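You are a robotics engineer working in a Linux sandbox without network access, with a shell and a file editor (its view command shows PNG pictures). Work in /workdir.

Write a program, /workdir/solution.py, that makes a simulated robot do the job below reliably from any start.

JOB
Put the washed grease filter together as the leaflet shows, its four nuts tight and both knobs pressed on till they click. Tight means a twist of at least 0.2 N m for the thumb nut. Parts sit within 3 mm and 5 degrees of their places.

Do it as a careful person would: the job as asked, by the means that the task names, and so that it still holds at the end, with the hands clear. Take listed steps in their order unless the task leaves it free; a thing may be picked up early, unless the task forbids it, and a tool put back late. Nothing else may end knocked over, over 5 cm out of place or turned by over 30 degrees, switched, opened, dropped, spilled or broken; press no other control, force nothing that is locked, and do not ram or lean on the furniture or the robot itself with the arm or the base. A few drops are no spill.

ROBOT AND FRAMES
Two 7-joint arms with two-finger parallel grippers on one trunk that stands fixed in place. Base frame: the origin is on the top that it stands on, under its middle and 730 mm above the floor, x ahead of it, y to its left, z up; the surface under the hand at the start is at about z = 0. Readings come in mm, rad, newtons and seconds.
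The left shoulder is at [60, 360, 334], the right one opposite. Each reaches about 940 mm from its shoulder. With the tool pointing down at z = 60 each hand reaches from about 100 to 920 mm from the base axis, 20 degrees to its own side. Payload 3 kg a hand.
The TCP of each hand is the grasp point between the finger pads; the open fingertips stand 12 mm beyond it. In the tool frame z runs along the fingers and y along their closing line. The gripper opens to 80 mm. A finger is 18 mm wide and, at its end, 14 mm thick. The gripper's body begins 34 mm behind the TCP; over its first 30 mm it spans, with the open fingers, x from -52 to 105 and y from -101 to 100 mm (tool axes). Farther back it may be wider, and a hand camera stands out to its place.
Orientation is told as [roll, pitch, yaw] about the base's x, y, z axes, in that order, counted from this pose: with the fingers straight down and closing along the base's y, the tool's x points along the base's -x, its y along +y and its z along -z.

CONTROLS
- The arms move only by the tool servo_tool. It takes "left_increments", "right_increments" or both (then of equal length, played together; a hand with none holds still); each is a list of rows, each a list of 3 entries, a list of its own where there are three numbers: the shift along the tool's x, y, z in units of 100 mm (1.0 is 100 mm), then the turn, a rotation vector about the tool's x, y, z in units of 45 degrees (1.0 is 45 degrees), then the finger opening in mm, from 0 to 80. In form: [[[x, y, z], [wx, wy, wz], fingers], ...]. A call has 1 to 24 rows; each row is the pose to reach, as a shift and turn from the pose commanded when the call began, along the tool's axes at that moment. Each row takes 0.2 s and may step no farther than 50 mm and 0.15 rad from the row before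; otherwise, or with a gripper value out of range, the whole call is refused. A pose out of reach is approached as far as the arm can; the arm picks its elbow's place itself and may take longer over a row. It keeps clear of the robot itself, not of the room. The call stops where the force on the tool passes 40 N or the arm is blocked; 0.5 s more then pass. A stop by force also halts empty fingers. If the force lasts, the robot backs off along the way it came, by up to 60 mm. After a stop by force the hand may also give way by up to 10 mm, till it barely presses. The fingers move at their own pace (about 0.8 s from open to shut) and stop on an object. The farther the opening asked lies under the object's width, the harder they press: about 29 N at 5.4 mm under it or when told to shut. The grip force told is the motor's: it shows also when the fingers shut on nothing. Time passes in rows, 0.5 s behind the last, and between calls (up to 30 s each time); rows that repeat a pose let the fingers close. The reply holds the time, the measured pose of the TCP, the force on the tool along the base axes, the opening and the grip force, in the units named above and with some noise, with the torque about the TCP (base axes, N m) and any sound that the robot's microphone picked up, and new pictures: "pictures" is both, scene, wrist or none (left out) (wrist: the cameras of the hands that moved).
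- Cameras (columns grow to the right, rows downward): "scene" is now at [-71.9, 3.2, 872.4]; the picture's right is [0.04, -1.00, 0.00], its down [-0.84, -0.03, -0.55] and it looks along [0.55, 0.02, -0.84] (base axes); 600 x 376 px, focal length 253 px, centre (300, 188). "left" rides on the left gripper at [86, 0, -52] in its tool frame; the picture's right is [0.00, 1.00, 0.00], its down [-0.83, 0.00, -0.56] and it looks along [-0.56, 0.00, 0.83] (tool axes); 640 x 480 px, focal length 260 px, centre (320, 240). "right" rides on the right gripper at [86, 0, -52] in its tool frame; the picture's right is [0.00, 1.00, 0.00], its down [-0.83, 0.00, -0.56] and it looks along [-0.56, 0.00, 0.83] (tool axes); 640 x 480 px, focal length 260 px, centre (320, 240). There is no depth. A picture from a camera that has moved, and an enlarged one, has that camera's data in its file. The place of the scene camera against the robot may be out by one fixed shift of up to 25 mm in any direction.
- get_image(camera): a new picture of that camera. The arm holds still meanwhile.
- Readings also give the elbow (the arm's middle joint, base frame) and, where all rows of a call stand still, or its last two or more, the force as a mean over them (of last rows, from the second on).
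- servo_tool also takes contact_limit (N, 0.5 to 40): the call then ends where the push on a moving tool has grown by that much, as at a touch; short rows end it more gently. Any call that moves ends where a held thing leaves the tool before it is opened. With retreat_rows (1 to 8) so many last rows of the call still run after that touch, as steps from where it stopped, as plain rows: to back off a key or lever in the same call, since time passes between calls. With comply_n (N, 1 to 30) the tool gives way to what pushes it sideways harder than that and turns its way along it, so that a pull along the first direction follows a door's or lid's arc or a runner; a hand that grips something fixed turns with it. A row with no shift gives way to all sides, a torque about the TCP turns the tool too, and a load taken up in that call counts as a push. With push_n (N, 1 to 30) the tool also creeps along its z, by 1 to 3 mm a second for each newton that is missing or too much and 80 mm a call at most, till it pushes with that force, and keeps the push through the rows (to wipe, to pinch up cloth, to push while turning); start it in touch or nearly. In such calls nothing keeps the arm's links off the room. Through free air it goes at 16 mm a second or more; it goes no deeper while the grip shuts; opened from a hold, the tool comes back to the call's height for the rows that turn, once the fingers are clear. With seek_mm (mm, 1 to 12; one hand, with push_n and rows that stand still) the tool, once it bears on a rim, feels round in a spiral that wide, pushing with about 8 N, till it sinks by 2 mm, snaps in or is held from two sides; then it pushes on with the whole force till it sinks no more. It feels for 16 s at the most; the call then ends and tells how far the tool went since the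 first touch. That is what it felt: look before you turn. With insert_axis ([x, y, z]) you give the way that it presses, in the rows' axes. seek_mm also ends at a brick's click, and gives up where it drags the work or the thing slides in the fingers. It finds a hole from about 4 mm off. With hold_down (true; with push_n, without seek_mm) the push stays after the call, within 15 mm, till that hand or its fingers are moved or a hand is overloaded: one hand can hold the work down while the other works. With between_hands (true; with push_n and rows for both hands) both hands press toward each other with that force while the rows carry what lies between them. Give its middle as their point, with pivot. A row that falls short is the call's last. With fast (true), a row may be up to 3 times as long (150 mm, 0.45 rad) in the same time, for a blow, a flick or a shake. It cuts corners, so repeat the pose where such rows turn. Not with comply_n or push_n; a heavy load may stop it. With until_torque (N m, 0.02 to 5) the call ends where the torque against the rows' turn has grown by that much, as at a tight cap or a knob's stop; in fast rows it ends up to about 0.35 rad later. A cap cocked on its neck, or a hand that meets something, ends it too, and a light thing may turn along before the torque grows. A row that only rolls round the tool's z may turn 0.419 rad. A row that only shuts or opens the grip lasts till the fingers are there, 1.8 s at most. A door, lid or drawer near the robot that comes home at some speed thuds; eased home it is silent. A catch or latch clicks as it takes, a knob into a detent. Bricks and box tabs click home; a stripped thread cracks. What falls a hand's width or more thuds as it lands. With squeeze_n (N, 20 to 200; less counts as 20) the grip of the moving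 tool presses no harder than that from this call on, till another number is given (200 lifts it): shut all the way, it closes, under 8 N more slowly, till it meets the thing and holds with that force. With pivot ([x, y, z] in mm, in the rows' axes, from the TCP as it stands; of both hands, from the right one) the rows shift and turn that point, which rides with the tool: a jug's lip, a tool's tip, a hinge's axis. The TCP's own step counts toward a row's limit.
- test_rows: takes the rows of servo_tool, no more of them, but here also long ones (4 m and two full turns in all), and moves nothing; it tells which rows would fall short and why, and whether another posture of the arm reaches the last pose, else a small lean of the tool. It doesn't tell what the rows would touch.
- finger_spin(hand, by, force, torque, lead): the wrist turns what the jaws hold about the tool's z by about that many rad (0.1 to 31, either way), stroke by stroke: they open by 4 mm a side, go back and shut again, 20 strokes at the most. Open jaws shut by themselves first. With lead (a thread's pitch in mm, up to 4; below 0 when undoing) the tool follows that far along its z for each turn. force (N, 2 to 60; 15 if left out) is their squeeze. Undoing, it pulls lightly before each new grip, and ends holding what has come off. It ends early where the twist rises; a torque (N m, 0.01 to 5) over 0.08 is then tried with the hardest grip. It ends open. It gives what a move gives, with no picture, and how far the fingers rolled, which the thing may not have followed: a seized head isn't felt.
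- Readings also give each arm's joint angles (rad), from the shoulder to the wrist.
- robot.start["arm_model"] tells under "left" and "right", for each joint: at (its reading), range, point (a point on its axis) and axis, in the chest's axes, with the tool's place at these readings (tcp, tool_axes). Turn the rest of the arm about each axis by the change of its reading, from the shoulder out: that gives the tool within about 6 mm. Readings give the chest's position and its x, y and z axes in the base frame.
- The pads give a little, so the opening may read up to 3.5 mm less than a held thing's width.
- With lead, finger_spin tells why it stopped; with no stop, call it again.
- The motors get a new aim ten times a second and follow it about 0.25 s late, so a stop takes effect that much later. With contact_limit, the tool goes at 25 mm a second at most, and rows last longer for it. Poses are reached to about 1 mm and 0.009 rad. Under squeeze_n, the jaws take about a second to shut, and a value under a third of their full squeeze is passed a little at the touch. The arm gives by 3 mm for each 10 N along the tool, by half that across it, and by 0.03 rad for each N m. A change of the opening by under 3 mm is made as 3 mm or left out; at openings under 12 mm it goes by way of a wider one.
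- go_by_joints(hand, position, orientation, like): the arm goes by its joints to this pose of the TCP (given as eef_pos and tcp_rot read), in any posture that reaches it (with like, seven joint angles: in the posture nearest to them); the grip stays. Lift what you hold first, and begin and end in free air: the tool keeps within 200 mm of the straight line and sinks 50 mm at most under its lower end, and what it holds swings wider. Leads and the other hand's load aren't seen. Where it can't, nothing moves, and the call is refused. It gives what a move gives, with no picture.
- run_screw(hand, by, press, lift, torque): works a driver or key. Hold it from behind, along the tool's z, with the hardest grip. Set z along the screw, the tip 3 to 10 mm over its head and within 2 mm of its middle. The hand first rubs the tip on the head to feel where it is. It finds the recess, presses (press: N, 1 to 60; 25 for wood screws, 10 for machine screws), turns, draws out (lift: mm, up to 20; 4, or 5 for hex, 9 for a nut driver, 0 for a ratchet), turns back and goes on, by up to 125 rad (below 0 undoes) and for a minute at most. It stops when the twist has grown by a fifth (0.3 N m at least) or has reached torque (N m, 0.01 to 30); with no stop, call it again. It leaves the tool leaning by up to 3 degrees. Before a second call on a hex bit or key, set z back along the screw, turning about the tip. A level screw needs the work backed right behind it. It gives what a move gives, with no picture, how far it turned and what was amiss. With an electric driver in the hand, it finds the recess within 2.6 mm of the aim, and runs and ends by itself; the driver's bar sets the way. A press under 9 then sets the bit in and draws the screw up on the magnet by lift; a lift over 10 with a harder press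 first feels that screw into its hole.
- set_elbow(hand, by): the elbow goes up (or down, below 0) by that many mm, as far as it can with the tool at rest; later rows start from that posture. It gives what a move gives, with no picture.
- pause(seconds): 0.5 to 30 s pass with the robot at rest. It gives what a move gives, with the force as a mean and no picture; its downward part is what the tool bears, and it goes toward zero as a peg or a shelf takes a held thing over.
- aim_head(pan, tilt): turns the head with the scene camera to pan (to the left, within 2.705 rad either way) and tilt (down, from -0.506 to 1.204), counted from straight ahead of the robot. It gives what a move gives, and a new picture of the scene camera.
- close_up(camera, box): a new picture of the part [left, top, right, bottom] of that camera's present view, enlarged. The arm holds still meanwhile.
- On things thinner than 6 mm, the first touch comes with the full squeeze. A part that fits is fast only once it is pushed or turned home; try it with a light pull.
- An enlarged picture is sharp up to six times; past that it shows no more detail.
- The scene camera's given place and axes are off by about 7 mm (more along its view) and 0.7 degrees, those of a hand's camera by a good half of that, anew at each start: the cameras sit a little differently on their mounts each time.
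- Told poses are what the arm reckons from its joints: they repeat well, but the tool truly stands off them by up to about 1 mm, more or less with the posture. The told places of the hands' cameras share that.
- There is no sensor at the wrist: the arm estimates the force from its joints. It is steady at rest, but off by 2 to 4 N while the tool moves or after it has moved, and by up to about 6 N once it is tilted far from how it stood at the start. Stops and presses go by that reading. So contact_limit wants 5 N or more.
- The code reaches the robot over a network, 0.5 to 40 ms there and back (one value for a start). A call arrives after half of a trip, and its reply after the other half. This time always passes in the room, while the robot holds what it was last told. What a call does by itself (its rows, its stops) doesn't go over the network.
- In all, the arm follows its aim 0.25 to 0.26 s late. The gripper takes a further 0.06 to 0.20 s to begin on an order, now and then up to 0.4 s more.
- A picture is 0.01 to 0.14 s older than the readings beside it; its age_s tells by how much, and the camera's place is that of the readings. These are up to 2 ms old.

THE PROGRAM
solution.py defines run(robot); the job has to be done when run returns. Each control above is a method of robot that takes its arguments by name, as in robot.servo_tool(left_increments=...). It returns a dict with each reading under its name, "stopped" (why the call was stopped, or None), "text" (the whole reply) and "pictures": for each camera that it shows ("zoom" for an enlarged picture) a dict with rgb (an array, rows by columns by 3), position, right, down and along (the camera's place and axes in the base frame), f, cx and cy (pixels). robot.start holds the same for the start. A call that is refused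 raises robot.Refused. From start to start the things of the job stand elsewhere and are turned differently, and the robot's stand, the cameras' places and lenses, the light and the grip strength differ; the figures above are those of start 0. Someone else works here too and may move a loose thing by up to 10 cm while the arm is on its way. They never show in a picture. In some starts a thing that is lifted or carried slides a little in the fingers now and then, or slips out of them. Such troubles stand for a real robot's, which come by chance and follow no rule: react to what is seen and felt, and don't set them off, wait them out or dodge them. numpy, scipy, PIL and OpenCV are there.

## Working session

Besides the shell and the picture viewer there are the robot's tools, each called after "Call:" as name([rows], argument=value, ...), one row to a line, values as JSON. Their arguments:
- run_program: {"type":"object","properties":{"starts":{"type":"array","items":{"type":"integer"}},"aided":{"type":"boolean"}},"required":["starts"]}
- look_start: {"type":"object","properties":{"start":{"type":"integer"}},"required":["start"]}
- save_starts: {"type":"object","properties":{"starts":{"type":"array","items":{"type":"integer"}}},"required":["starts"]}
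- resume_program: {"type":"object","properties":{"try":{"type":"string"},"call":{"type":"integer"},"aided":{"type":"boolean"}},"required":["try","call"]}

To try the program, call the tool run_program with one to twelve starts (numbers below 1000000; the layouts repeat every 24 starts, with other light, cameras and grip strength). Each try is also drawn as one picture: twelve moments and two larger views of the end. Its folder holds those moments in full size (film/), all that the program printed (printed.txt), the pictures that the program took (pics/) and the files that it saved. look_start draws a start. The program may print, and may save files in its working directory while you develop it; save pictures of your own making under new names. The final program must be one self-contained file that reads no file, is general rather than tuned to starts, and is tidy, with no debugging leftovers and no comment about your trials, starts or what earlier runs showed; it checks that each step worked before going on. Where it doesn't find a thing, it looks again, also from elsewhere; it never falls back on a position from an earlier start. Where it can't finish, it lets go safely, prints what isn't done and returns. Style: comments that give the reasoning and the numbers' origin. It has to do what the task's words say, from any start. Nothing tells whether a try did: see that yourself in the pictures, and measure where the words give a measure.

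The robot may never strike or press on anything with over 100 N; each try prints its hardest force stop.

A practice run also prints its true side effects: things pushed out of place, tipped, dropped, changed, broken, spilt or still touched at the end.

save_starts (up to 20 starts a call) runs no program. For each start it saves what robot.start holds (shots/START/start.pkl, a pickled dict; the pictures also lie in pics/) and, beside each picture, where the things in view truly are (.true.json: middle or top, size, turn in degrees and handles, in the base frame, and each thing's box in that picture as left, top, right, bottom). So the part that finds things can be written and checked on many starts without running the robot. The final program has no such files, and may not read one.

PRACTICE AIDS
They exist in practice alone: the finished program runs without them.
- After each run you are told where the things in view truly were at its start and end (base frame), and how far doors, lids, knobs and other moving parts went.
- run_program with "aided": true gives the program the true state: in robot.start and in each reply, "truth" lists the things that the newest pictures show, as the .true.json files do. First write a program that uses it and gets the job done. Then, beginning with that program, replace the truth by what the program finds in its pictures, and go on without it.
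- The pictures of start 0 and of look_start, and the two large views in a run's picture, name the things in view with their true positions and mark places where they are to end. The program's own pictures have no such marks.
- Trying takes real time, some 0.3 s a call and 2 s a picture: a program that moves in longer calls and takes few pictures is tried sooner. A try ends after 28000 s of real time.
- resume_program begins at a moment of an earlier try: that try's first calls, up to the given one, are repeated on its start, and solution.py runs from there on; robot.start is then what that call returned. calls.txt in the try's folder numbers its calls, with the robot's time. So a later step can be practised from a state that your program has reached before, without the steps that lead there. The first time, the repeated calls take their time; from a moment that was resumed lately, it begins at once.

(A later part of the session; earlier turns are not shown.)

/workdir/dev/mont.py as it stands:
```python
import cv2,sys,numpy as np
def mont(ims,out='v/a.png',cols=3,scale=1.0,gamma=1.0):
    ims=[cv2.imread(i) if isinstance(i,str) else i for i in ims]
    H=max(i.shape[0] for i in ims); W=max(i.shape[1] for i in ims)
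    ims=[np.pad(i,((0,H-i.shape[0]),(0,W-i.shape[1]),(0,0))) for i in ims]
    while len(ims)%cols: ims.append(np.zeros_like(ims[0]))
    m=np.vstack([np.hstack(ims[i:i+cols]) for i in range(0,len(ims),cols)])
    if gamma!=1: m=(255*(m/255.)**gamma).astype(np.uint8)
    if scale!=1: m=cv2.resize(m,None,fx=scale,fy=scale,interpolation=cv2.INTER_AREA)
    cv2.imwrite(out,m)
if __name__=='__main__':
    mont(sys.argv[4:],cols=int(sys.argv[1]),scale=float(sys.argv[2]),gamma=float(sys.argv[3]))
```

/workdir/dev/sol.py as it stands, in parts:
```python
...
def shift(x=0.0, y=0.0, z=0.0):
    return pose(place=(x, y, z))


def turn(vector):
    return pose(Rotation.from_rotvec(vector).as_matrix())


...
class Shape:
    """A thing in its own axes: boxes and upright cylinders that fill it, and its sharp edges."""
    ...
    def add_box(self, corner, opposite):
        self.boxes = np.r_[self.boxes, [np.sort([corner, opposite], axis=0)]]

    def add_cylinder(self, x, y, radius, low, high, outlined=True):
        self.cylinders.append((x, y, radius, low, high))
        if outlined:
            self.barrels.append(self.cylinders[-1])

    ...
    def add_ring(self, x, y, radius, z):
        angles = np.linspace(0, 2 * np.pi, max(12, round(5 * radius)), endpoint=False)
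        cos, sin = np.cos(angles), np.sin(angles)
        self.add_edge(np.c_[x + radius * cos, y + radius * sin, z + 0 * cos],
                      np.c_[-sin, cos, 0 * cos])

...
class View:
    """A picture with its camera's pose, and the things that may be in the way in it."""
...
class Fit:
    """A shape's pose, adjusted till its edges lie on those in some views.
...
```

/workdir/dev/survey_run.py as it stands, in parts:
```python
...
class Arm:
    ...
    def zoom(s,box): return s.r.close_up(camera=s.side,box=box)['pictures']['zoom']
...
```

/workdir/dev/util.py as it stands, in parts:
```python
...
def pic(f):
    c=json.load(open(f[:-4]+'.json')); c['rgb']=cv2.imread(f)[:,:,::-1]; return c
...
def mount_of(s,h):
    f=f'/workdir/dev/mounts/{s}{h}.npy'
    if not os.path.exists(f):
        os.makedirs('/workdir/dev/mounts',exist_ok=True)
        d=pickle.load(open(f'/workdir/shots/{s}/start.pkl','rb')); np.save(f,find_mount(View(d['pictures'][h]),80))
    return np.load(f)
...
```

Call:
run_program(starts=[1])

```text
start 1: the program ran to its end; ended at 354 s after 256 calls; force stops 0; side effects: none; picture: runs/014_start1/film.png
truly, at the start (base frame, mm): filter frame middle [437.0, 18.0, 37.0], turned 90.0 degrees; short baffle middle [622.0, -429.0, 16.0], turned 3.0 degrees; short baffle middle [590.0, -212.0, 16.0], turned 135.0 degrees; short baffle middle [498.0, -240.0, 16.0], turned -180.0 degrees; short baffle middle [432.0, -240.0, 16.0], turned -180.0 degrees; short baffle middle [351.0, -277.0, 16.0], turned 174.0 degrees; long baffle middle [595.0, 290.0, 16.0], turned -180.0 degrees; long baffle middle [525.0, 290.0, 16.0], turned -180.0 degrees; long baffle middle [455.0, 290.0, 16.0], turned -180.0 degrees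; long baffle middle [385.0, 289.0, 16.0], turned -180.0 degrees; clamp bar middle [632.0, 19.0, 18.0], turned 90.0 degrees; clamp bar middle [576.0, 18.0, 18.0], turned 90.0 degrees; lifting knob middle [461.0, -349.0, 20.0], turned -44.0 degrees; lifting knob middle [427.0, -419.0, 20.0], turned -34.0 degrees; thumb nut middle [395.0, 466.0, 16.0], turned 117.0 degrees; thumb nut middle [659.0, 286.0, 16.0], turned -155.0 degrees
truly, at the end (base frame, mm): filter frame middle [437.0, 18.0, 37.0], turned 90.0 degrees; short baffle middle [437.0, 17.0, 24.0], turned 90.0 degrees; short baffle middle [435.0, 129.0, 28.0], turned 90.0 degrees; short baffle middle [437.0, -38.0, 24.0], turned 90.0 degrees; short baffle middle [437.0, -95.0, 24.0], turned 90.0 degrees; short baffle middle [435.0, 74.0, 28.0], turned 91.0 degrees; long baffle middle [437.0, 45.0, 33.0], turned -90.0 degrees; long baffle middle [437.0, -10.0, 32.0], turned 90.0 degrees; long baffle middle [437.0, -66.0, 32.0], turned -90.0 degrees; long baffle middle [436.0, 101.0, 33.0], turned -90.0 degrees; clamp bar middle [510.0, 21.0, 76.0], turned 90.0 degrees; clamp bar middle [363.0, 18.0, 52.0], turned 91.0 degrees; lifting knob middle [461.0, -349.0, 20.0], turned -44.0 degrees; lifting knob middle [427.0, -419.0, 20.0], turned -34.0 degrees; thumb nut middle [395.0, 466.0, 16.0], turned 117.0 degrees; thumb nut middle [659.0, 286.0, 16.0], turned -155.0 degrees
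6
   k 63  507 frame 0.77 93 (-0.0 -0.2 -0.1|-0.1 -0.0 -0.0)
   k 64  507 seated (0.3 -0.2 0.1|-0.2 -0.4 -0.2)
 521 inspect long baffle 0.92 (595.3 289.7 7.5|-0.2 0.1 90.3) was (595.8 290.5 8.3|0.4 0.3 90.3)
   k 65  525 pick left True (0.0 0.0 17.0|0.0 0.0 180.0) 50.0
 527 inspect long baffle 0.89 (595.4 289.3 7.6|-0.5 0.3 90.3) was (595.3 289.7 7.5|-0.2 0.1 90.3)
   k 66  537 shut 35.6 45.0 (0.1 0.4 0.2|0.1 0.2 0.1)
 548 load 0.89 (0.2 0.5 0.6|0.0 -0.2 0.3) gap 35.6
   k 67  548 frame 0.69 294 (-0.8 -0.9 0.0|0.0 -0.4 0.1)
   k 68  550 load 0.88 (0.4 -0.4 -0.0|0.1 0.2 -0.1) gap 35.6
   k 69  550 frame 0.75 174 (-0.1 0.4 0.1|-0.0 0.1 -0.1)
   k 70  553 settled (-0.4 -0.5 -0.5|-0.0 0.1 0.1)
 557 lowered 7.43 [-1.5, -0.2, 0.4] [0.05, -0.12, 0.16]
 558 load 0.84 (0.1 0.0 -0.1|-0.0 0.1 -0.1) gap 35.6
   k 71  558 frame 0.82 105 (-0.2 -1.2 0.0|0.0 -0.0 0.3)
   k 72  558 seated (0.2 0.2 -5.3|-0.2 -0.3 0.4)
 569 inspect clamp bar 0.66 (575.3 16.1 7.3|0.2 0.4 90.4) was (575.8 18.0 7.8|1.0 0.7 90.4)
   k 73  571 pick left True (0.0 0.0 18.0|0.0 0.0 180.0) 30.0
 573 inspect clamp bar 0.75 (575.5 15.2 6.7|-0.5 0.1 90.3) was (575.3 16.1 7.3|0.2 0.4 90.4)
   k 74  578 shut 23.2 44.9 (-0.5 0.3 0.3|0.1 0.1 -0.0)
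 583 load 0.73 (-1.0 0.1 0.8|0.1 0.5 0.0) gap 23.2
   k 75  583 frame 0.63 105 (0.2 0.7 0.2|-0.0 0.2 -0.2)
   k 76  586 load 0.73 (-0.2 0.1 -0.4|0.1 0.1 -0.0) gap 23.2
   k 77  586 frame 0.57 100 (-0.7 -0.2 -0.1|0.0 0.0 0.1)
   k 78  588 settled (-0.3 0.0 -0.1|0.2 0.1 -0.0)
 591 lowered 20.95 [-0.7, -1.8, -2.5] [0.01, 0.0, 0.04]
 592 load 0.68 (-0.1 0.0 0.1|0.0 0.5 -0.0) gap 23.2
   k 79  592 frame 0.64 97 (1.6 0.3 0.3|0.0 0.0 -0.2)
   k 80  592 seated (-2.3 0.2 -18.4|0.2 -0.3 -0.2)
 602 inspect clamp bar 0.62 (631.6 23.4 6.9|-0.5 -0.8 90.3) was (631.8 18.2 7.5|1.1 1.5 90.1)
   k 81  605 pick left True (0.0 0.0 18.0|0.0 0.0 180.0) 38.0
 607 inspect clamp bar 0.52 (631.7 23.2 6.4|-1.1 -1.2 90.3) was (631.6 23.4 6.9|-0.5 -0.8 90.3)
   k 82  613 shut 23.5 45.0 (0.3 0.6 0.8|0.2 0.1 0.1)
 620 load 0.6 (-3.8 0.1 1.7|0.1 0.4 0.2) gap 23.5
   k 83  621 frame 0.43 44 (-0.2 2.0 -0.4|-0.0 -0.1 -0.1)
   k 84  623 load 0.64 (-4.6 0.2 -0.1|0.2 0.3 -0.0) gap 23.5
   k 85  623 frame 0.54 70 (0.9 -1.0 0.1|-0.0 0.0 -0.1)
   k 86  625 settled (-0.4 -0.4 -0.0|-0.1 0.2 -0.1)
 627 lowered 27.69 [-1.2, 0.1, -1.9] [-0.08, 0.07, 0.08]
 628 load 0.63 (0.3 0.3 0.1|0.1 0.4 0.1) gap 23.2
   k 87  628 frame 0.6 52 (0.5 0.3 0.1|0.0 0.0 0.1)
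   k 88  628 seated (-0.4 -0.6 -25.4|-0.1 -0.6 -0.2)
```

```bash
cd /workdir && grep -v inspect runs/014_start1/printed.txt | cut -c1-130 | head -100
```

```text
  27 parts [('clr', np.float64(0.78), 632, 18, 12), ('she', np.float64(0.68), 351, -277, 15), ('she', np.float64(0.66), 433, -241,
  41 parts [('clr', np.float64(0.78), 632, 18, 12), ('she', np.float64(0.68), 351, -277, 15), ('she', np.float64(0.66), 433, -241,
   k 1   83 pick right True (0.0 17.0 19.0|0.0 0.0 0.0) 16.0
   k 2   94 shut 1.7 45.1 (0.1 0.4 -0.1|-0.1 0.1 -0.0)
 104 load 0.73 (0.4 -0.4 -0.2|-0.1 0.1 -0.1) gap 1.7
   k 3  104 frame 0.77 330 (-0.0 -0.0 1.3|-0.1 0.0 -0.1)
   k 4  106 load 0.75 (-0.6 -0.0 0.5|0.2 0.1 -0.1) gap 1.7
   k 5  106 frame 0.8 291 (-0.6 -0.1 0.1|-0.0 0.1 -0.0)
   k 6  109 settled (0.1 -0.3 -0.2|-0.3 0.1 -0.0)
 113 lowered 1.77 [0.0, -0.7, 0.2] [0.21, -0.01, 0.05]
 115 load 0.67 (1.1 0.4 -0.1|0.4 -0.4 -0.0) gap 1.7
   k 7  115 frame 0.85 199 (0.3 -0.4 0.1|-0.1 -0.1 -0.0)
   k 8  115 seated (-0.2 -0.4 -0.0|-0.5 -0.3 -0.1)
   k 9  142 pick right True (0.0 -17.0 19.0|0.0 0.0 0.0) 16.0
   k 10  150 shut 1.7 44.8 (-0.2 0.0 -0.3|-0.1 0.2 -0.0)
 162 load 0.81 (-0.2 -0.5 -0.3|-0.3 -0.1 -0.1) gap 1.7
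   k 11  162 frame 0.8 312 (0.2 1.2 -0.1|0.1 -0.0 0.2)
   k 12  165 load 0.77 (0.1 0.3 -0.1|-0.1 -0.3 -0.1) gap 1.7
   k 13  165 frame 0.78 284 (0.3 -0.5 0.3|-0.1 -0.0 0.0)
   k 14  167 settled (0.0 -0.0 0.3|0.0 -0.2 0.3)
 171 lowered 6.14 [0.6, -0.4, 0.9] [0.09, 0.02, 0.01]
 173 load 0.75 (-0.9 -0.1 0.0|-0.2 3.0 0.0) gap 1.7
   k 15  173 frame 0.85 211 (0.0 -0.0 0.0|-0.0 0.0 0.0)
   k 16  173 seated (0.6 -0.2 -3.9|0.2 3.1 0.3)
   k 17  203 pick right True (0.0 17.0 19.0|0.0 0.0 0.0) 16.0
   k 18  216 shut 1.7 45.1 (-0.2 0.2 -0.2|-0.1 0.0 0.2)
 227 load 0.74 (-0.4 -0.7 -0.2|0.0 0.4 -0.1) gap 1.7
   k 19  227 frame 0.73 509 (-0.4 0.2 -0.2|0.1 0.0 -0.1)
   k 20  231 load 0.76 (-0.1 0.3 -0.4|-0.2 0.3 -0.1) gap 1.7
   k 21  231 frame 0.76 311 (-0.2 -0.3 -0.3|-0.1 0.1 -0.1)
   k 22  233 settled (-0.5 0.4 0.2|0.1 0.0 -0.1)
 238 lowered 1.55 [0.3, -1.5, 4.3] [0.11, 0.23, 0.2]
 239 load 0.7 (0.1 0.2 0.3|0.1 -0.1 0.1) gap 1.7
   k 23  239 frame 0.84 150 (0.3 -0.3 0.3|-0.0 -0.0 -0.0)
   k 24  239 seated (-0.1 0.6 0.6|0.1 0.2 -0.1)
   k 25  264 pick right True (0.0 -17.0 19.0|0.0 0.0 0.0) 16.0
   k 26  274 shut 1.7 45.7 (-0.1 -0.0 0.8|0.1 -0.2 -0.3)
 282 load 0.77 (0.5 -0.6 1.2|-0.3 0.4 0.0) gap 1.7
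   k 27  282 frame 0.75 486 (0.0 0.6 0.1|0.0 -0.1 0.2)
   k 28  285 load 0.74 (-0.1 0.2 -0.6|0.1 0.3 -0.2) gap 1.7
   k 29  285 frame 0.81 279 (0.1 -0.2 -0.0|-0.0 -0.0 0.1)
   k 30  287 settled (0.5 -0.0 -0.2|-0.0 0.0 -0.3)
 290 lowered 7.75 [0.1, -0.3, 2.3] [0.11, 0.0, 0.1]
 292 load 0.71 (0.5 -0.1 0.5|-0.3 0.2 -0.1) gap 1.7
   k 31  292 frame 0.84 162 (0.0 -0.3 -0.0|0.0 -0.0 -0.0)
   k 32  292 seated (0.6 0.6 -6.7|0.1 0.5 -0.2)
   k 33  319 pick right True (0.0 0.0 17.0|0.0 0.0 0.0) 50.0
   k 34  330 shut 35.3 44.9 (-0.3 0.3 -0.5|-0.4 0.2 0.0)
 339 load 0.71 (0.5 0.5 -0.2|0.7 -0.5 0.2) gap 35.3
   k 35  339 frame 0.72 420 (-0.1 2.3 -0.4|0.1 0.0 0.0)
   k 36  341 load 0.72 (-0.6 0.2 -0.3|0.0 -0.0 -0.0) gap 35.3
   k 37  341 frame 0.79 226 (-0.1 -0.7 -0.1|0.0 -0.1 -0.1)
   k 38  344 settled (0.5 -0.4 -0.0|-0.2 -0.1 0.2)
 348 lowered 5.52 [0.2, -0.4, 0.0] [0.07, -0.04, -0.08]
 349 load 0.71 (0.3 -0.2 1.0|-0.3 -1.5 0.0) gap 35.3
   k 39  349 frame 0.86 106 (0.4 -0.1 0.5|0.0 0.1 -0.1)
   k 40  349 seated (0.6 -0.3 -4.8|0.3 -2.0 -0.2)
   k 41  373 pick left True (0.0 0.0 17.0|0.0 0.0 180.0) 50.0
   k 42  385 shut 35.6 45.4 (-0.9 -0.4 0.3|-0.2 -0.2 -0.1)
 395 load 0.9 (1.4 0.4 0.2|0.6 -0.4 -0.1) gap 35.6
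   k 43  395 frame 0.81 260 (-0.4 -0.8 -0.2|-0.2 0.1 0.3)
   k 44  398 load 0.88 (0.4 0.1 0.0|0.1 0.2 0.0) gap 35.6
   k 45  398 frame 0.78 208 (-0.1 -0.0 -0.0|0.1 -0.0 -0.1)
   k 46  401 settled (-0.3 0.4 0.2|-0.2 -0.2 0.0)
 406 lowered 3.65 [-0.9, -1.2, 2.5] [0.04, -0.06, 0.1]
 407 load 0.77 (0.1 -0.3 0.1|-0.1 0.1 0.0) gap 35.6
   k 47  407 frame 0.82 120 (-0.1 -0.6 0.2|-0.0 -0.1 -0.1)
   k 48  407 seated (0.0 0.2 0.2|-0.0 -0.4 -0.1)
   k 49  428 pick left True (0.0 0.0 17.0|0.0 0.0 180.0) 50.0
   k 50  439 shut 35.6 45.3 (0.1 0.3 -0.1|0.1 0.2 0.1)
 448 load 0.89 (0.2 0.3 0.5|0.1 0.3 0.2) gap 35.6
   k 51  448 frame 0.8 241 (0.1 0.3 -0.1|-0.0 -0.1 0.2)
   k 52  450 load 0.89 (0.2 0.0 -0.2|-0.1 -0.1 -0.1) gap 35.6
   k 53  450 frame 0.81 185 (-0.1 -0.2 0.0|-0.0 -0.0 -0.0)
   k 54  455 settled (-0.0 -0.0 -0.5|0.1 0.1 0.1)
 459 lowered 2.87 [-0.5, -0.5, 1.0] [-0.02, 0.08, -0.02]
 460 load 0.85 (-0.0 -0.1 -0.4|-0.1 0.0 -0.0) gap 35.6
   k 55  460 frame 0.83 111 (0.4 -0.4 0.0|0.0 0.0 0.1)
   k 56  460 seated (0.3 -0.7 -1.2|0.2 0.3 0.1)
   k 57  477 pick left True (0.0 0.0 17.0|0.0 0.0 180.0) 50.0
   k 58  485 shut 35.6 44.6 (0.3 0.5 -0.3|0.2 -0.1 -0.0)
 495 load 0.92 (-0.1 -0.3 0.0|-0.2 -0.0 0.1) gap 35.6
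   k 59  495 frame 0.62 314 (-0.1 1.5 -0.2|0.0 0.1 -0.1)
   k 60  498 load 0.9 (-0.1 0.0 -0.0|-0.0 0.2 -0.0) gap 35.6
   k 61  498 frame 0.73 202 (0.1 0.2 0.1|-0.0 0.1 0.0)
   k 62  502 settled (-0.1 -0.5 -0.1|-0.1 0.1 -0.1)
 506 lowered 2.18 [-0.4, -1.3, 3.3] [0.12, 0.24, 0.14]
 507 load 0.91 (-0.0 0.2 -0.2|-0.1 0.1 0.0) gap 35.6
   k 63  507 frame 0.77 93 (-0.0 -0.2 -0.1|-0.1 -0.0 -0.0)
   k 64  507 seated (0.3 -0.2 0.1|-0.2 -0.4 -0.2)
   k 65  525 pick left True (0.0 0.0 17.0|0.0 0.0 180.0) 50.0
   k 66  537 shut 35.6 45.0 (0.1 0.4 0.2|0.1 0.2 0.1)
 548 load 0.89 (0.2 0.5 0.6|0.0 -0.2 0.3) gap 35.6
   k 67  548 frame 0.69 294 (-0.8 -0.9 0.0|0.0 -0.4 0.1)
   k 68  550 load 0.88 (0.4 -0.4 -0.0|0.1 0.2 -0.1) gap 35.6
   k 69  550 frame 0.75 174 (-0.1 0.4 0.1|-0.0 0.1 -0.1)
   k 70  553 settled (-0.4 -0.5 -0.5|-0.0 0.1 0.1)
 557 lowered 7.43 [-1.5, -0.2, 0.4] [0.05, -0.12, 0.16]
 558 load 0.84 (0.1 0.0 -0.1|-0.0 0.1 -0.1) gap 35.6
   k 71  558 frame 0.82 105 (-0.2 -1.2 0.0|0.0 -0.0 0.3)
```

View /workdir/runs/014_start1/film.png

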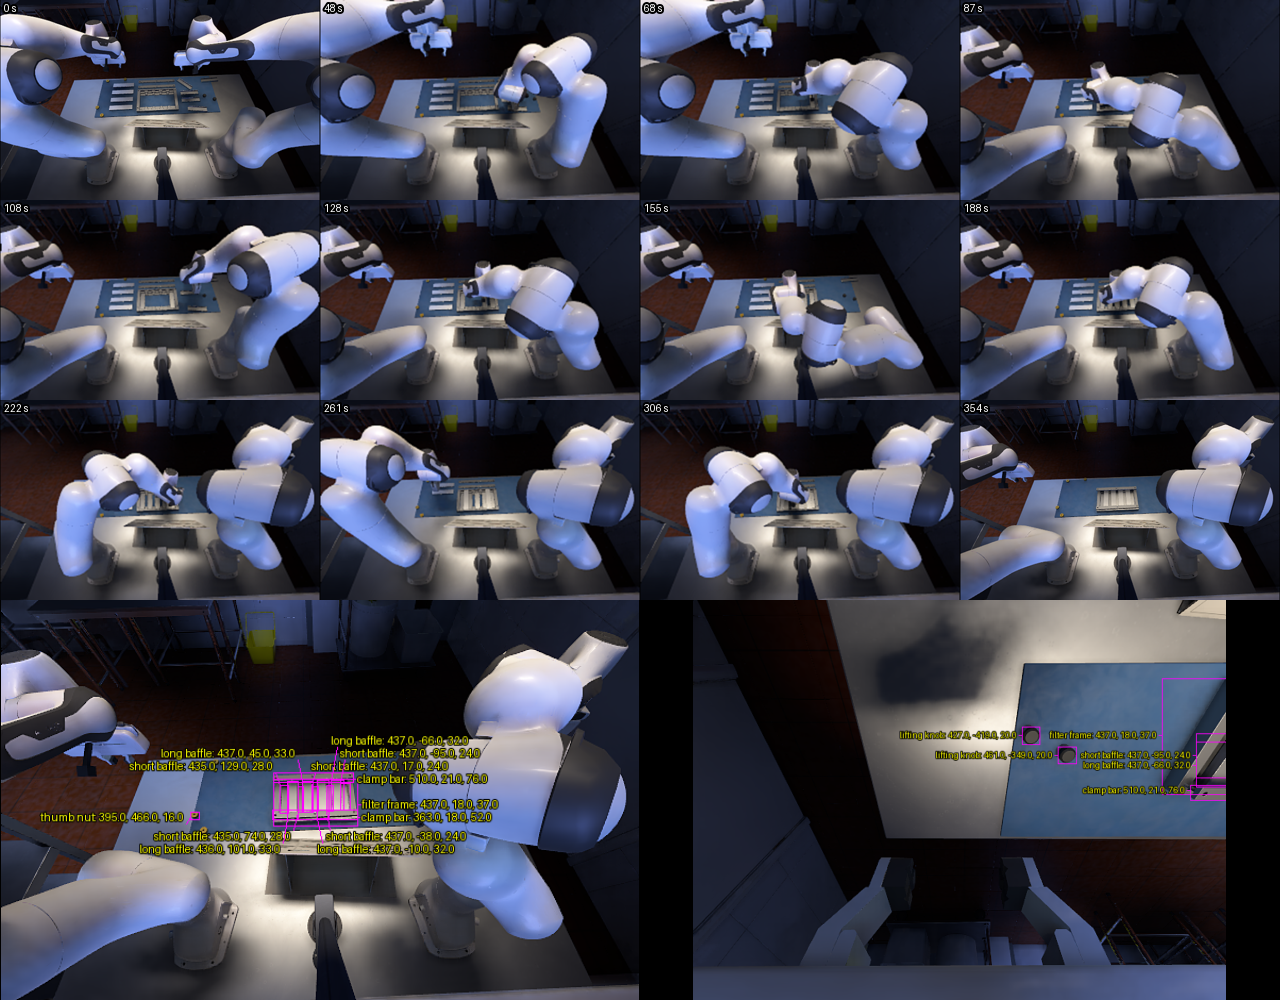

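```bash
cd /workdir && python3 dev/mont.py 2 1 1 runs/014_start1/k0{28,29,31,32}.jpg
```

```text
(no output)
```

View /workdir/v/a.png

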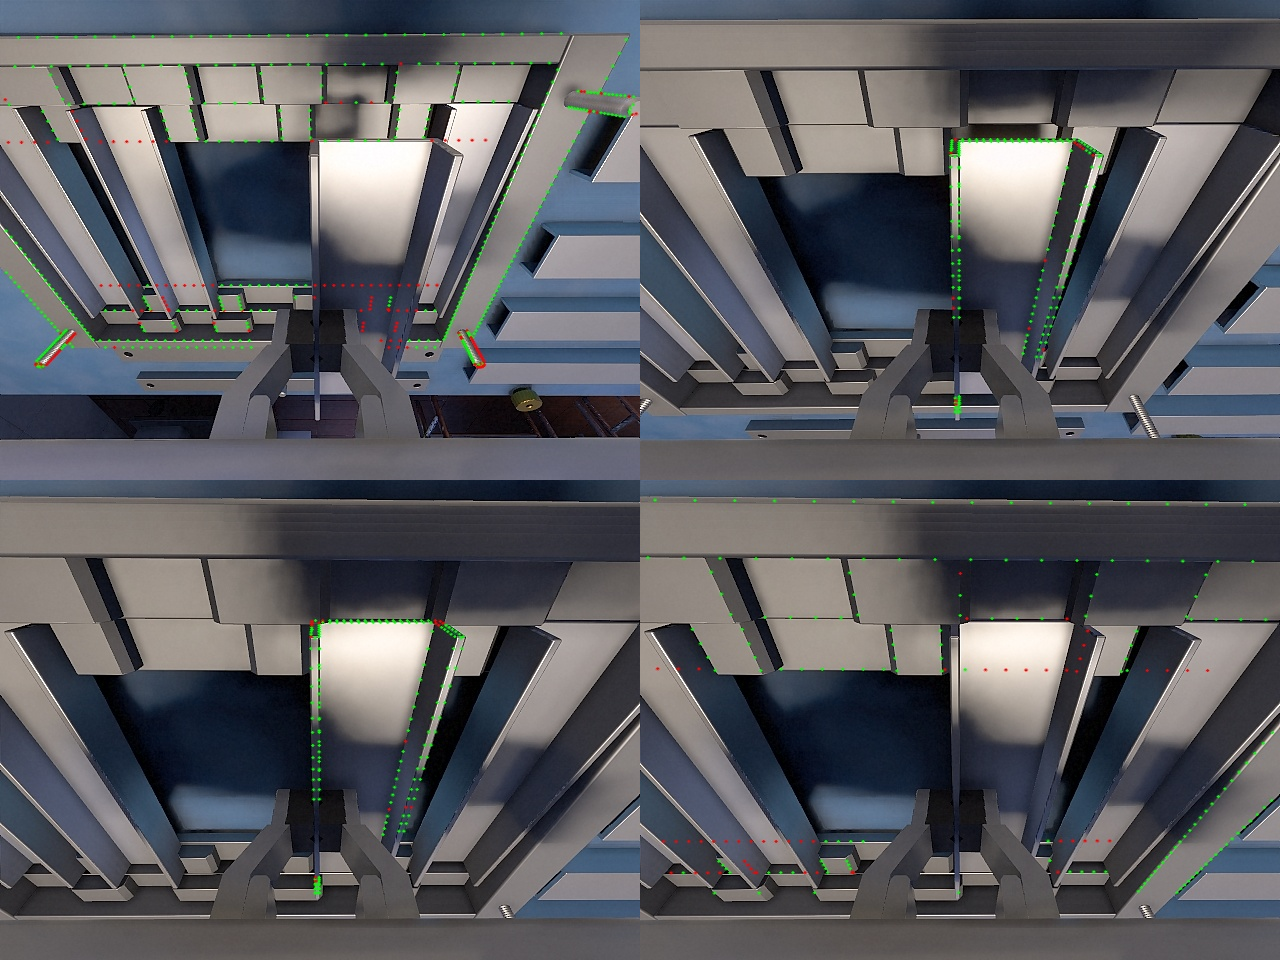

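```bash
cd /workdir && python3 dev/mont.py 2 1 1 runs/014_start1/k0{81,82,85,86}.jpg
```

```text
(no output)
```

View /workdir/v/a.png

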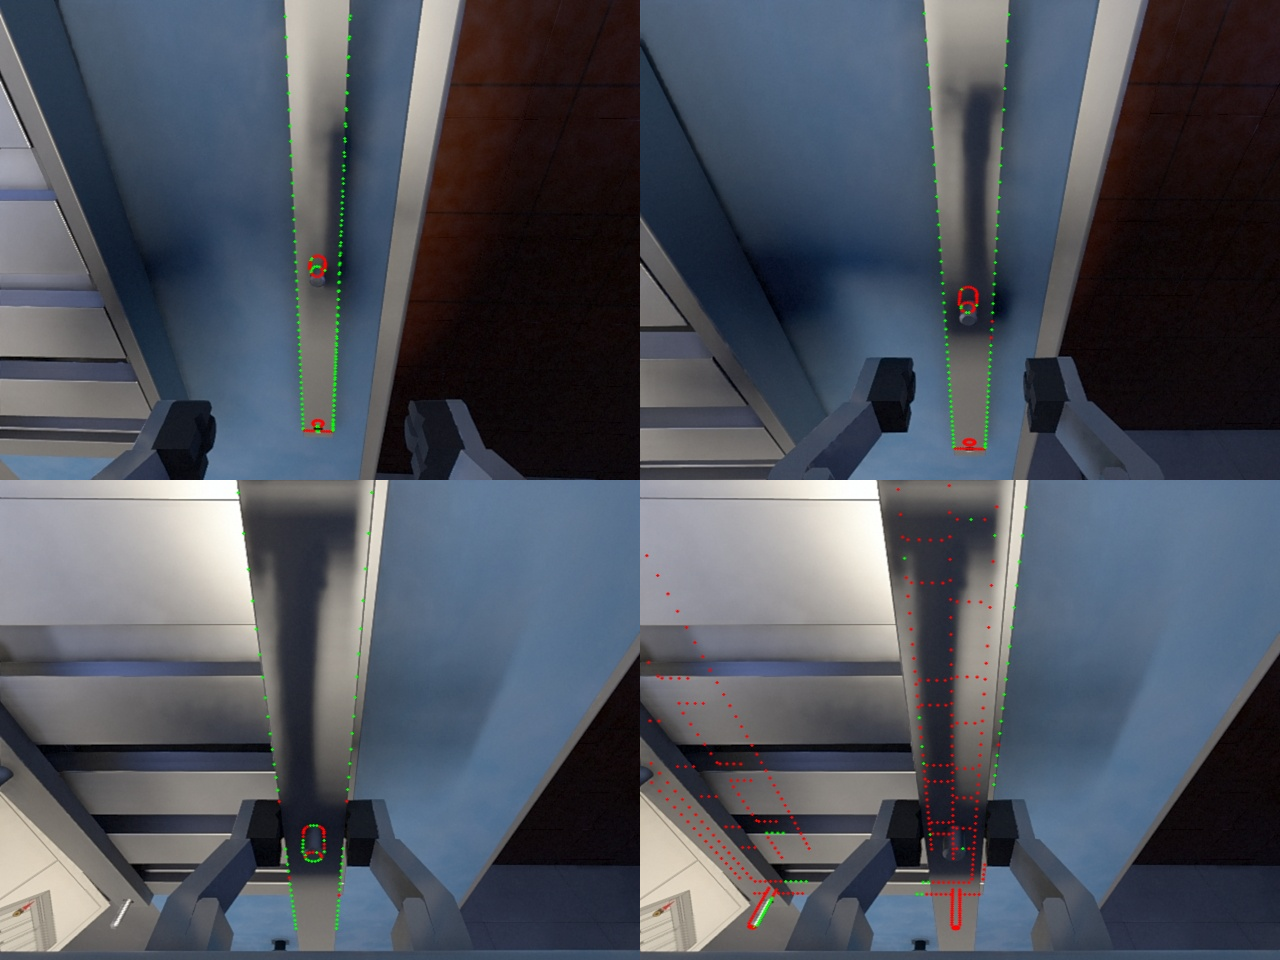

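```bash
cd /workdir && ls runs/014_start1/pics | grep png | tail -12 | tr '\n' ' '; cd dev; cat > t8.py <<'EOF'
from util import *
fs=sorted(glob.glob('/workdir/runs/014_start1/pics/*zoom.png'))[-10:]
ims=[]
for f,(x,y) in zip([fs[0],fs[1],fs[3],fs[5],fs[6],fs[8]],[(318,268),(328,300),(316,360),(318,268),(328,308),(316,360)]):
    im=cv2.imread(f)[y-40:y+40,x-40:x+40].astype(np.float32); im=255*(im/im.max())**.6
    ims.append(cv2.resize(im.astype(np.uint8),None,fx=5,fy=5,interpolation=cv2.INTER_CUBIC))
mont(ims,'/workdir/v/a.png',3)
EOF
python3 t8.py
```

```text
236_zoom.png 241_zoom.png 246_zoom.png 249_zoom.png 257_zoom.png 259_zoom.png 263_zoom.png 268_zoom.png 271_zoom.png 279_zoom.png 281_zoom.png 284_zoom.png 
```

View /workdir/v/a.png

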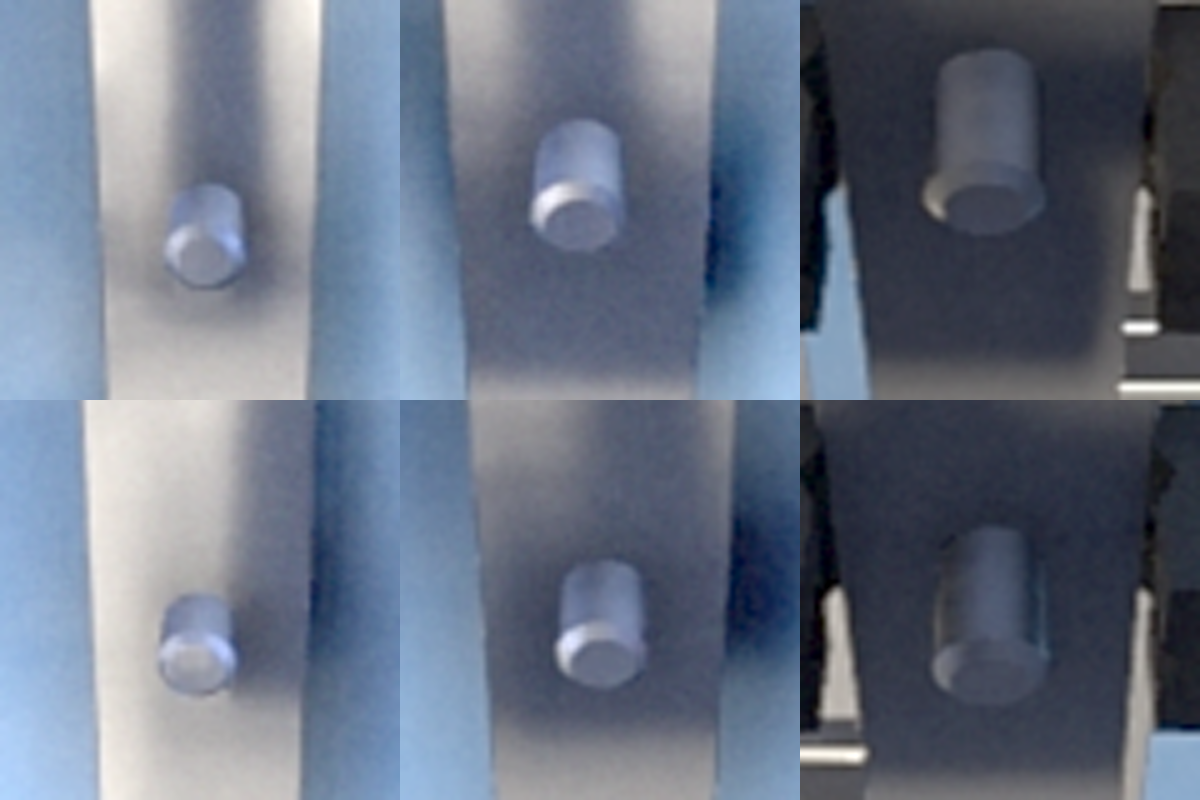

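```bash
cd /workdir/dev; cat > t9.py <<'EOF'
from util import *
fs=sorted(glob.glob('/workdir/runs/014_start1/pics/*zoom.png'))[-10:]
m=mount_of(1,'left')
def marks(rs=3.7,rh=4.3,zh=17,rt=3,zt=19):
    s=Shape('m',1.5,(0,0,9)); s.add_box((-152,-12,0),(152,12,9)); s.add_cylinder(0,0,rs,9,zh-.5); s.add_cylinder(0,0,rh-.3,zh-.5,zh+.3,False); s.add_cylinder(0,0,rt,zh,zt,False)
    s.add_ring(0,0,rs,9); s.add_ring(0,0,rh,zh); s.add_ring(0,0,rt,zt); return s
V=[(View(pic(fs[i]),m),shift(*c,8)@turn(np.pi/2*Z)) for i,c in ((0,(576,18)),(1,(576,18)),(5,(632,19)),(6,(632,19)))]
for kw in [dict(zh=z) for z in (16,16.5,17,17.5,18)]+[dict(rh=r) for r in (4.1,4.5,4.7)]+[dict(rs=r) for r in (3.5,3.9)]+[dict(zt=r) for r in (18.5,19.5)]+[dict(rt=r) for r in (2.7,3.3)]:
    s=marks(**kw); F=[Fit(s,p,[v],(1.5,1,.6,.4,.3),(3,3,.1,.001,.001,.001)) for v,p in V]
    print(kw,[round(f.support,2) for f in F],[f.place[:2,3].round(1).tolist() for f in F])
EOF
python3 t9.py
```

```text
{'zh': 16} [0.43, 0.53, 0.48, 0.25] [[575.4, 17.2], [575.3, 16.6], [631.0, 17.4], [631.4, 18.8]]
{'zh': 16.5} [0.44, 0.56, 0.51, 0.27] [[575.3, 17.4], [575.3, 16.5], [631.0, 17.4], [631.4, 18.8]]
{'zh': 17} [0.41, 0.6, 0.53, 0.25] [[575.3, 17.6], [575.3, 16.5], [631.0, 17.5], [631.4, 18.9]]
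{'zh': 17.5} [0.4, 0.62, 0.52, 0.68] [[575.5, 16.8], [575.3, 16.6], [631.1, 17.6], [631.5, 16.6]]
{'zh': 18} [0.41, 0.59, 0.51, 0.66] [[575.5, 16.7], [575.3, 16.6], [631.1, 17.7], [631.5, 16.6]]
{'rh': 4.1} [0.45, 0.64, 0.51, 0.27] [[575.4, 17.5], [575.3, 16.5], [631.0, 17.4], [631.4, 18.9]]
{'rh': 4.5} [0.37, 0.55, 0.5, 0.53] [[575.3, 17.5], [575.3, 16.5], [631.0, 17.5], [631.4, 16.8]]
{'rh': 4.7} [0.31, 0.5, 0.46, 0.54] [[575.3, 17.4], [575.2, 16.6], [631.0, 17.6], [631.5, 16.6]]
{'rs': 3.5} [0.37, 0.55, 0.48, 0.23] [[575.6, 17.5], [575.4, 16.6], [631.0, 17.7], [631.3, 18.8]]
{'rs': 3.9} [0.41, 0.59, 0.53, 0.24] [[575.3, 17.1], [575.4, 16.4], [631.1, 17.4], [631.1, 18.8]]
{'zt': 18.5} [0.39, 0.58, 0.5, 0.26] [[575.4, 17.2], [575.2, 16.2], [631.0, 17.6], [631.4, 18.4]]
{'zt': 19.5} [0.43, 0.56, 0.54, 0.59] [[575.3, 17.7], [575.3, 16.8], [631.0, 17.6], [631.5, 16.9]]
{'rt': 2.7} [0.43, 0.58, 0.5, 0.24] [[575.5, 17.0], [575.2, 16.4], [631.0, 17.6], [631.4, 19.1]]
{'rt': 3.3} [0.42, 0.54, 0.53, 0.29] [[575.3, 17.8], [575.3, 16.7], [631.0, 17.6], [631.4, 18.5]]
```

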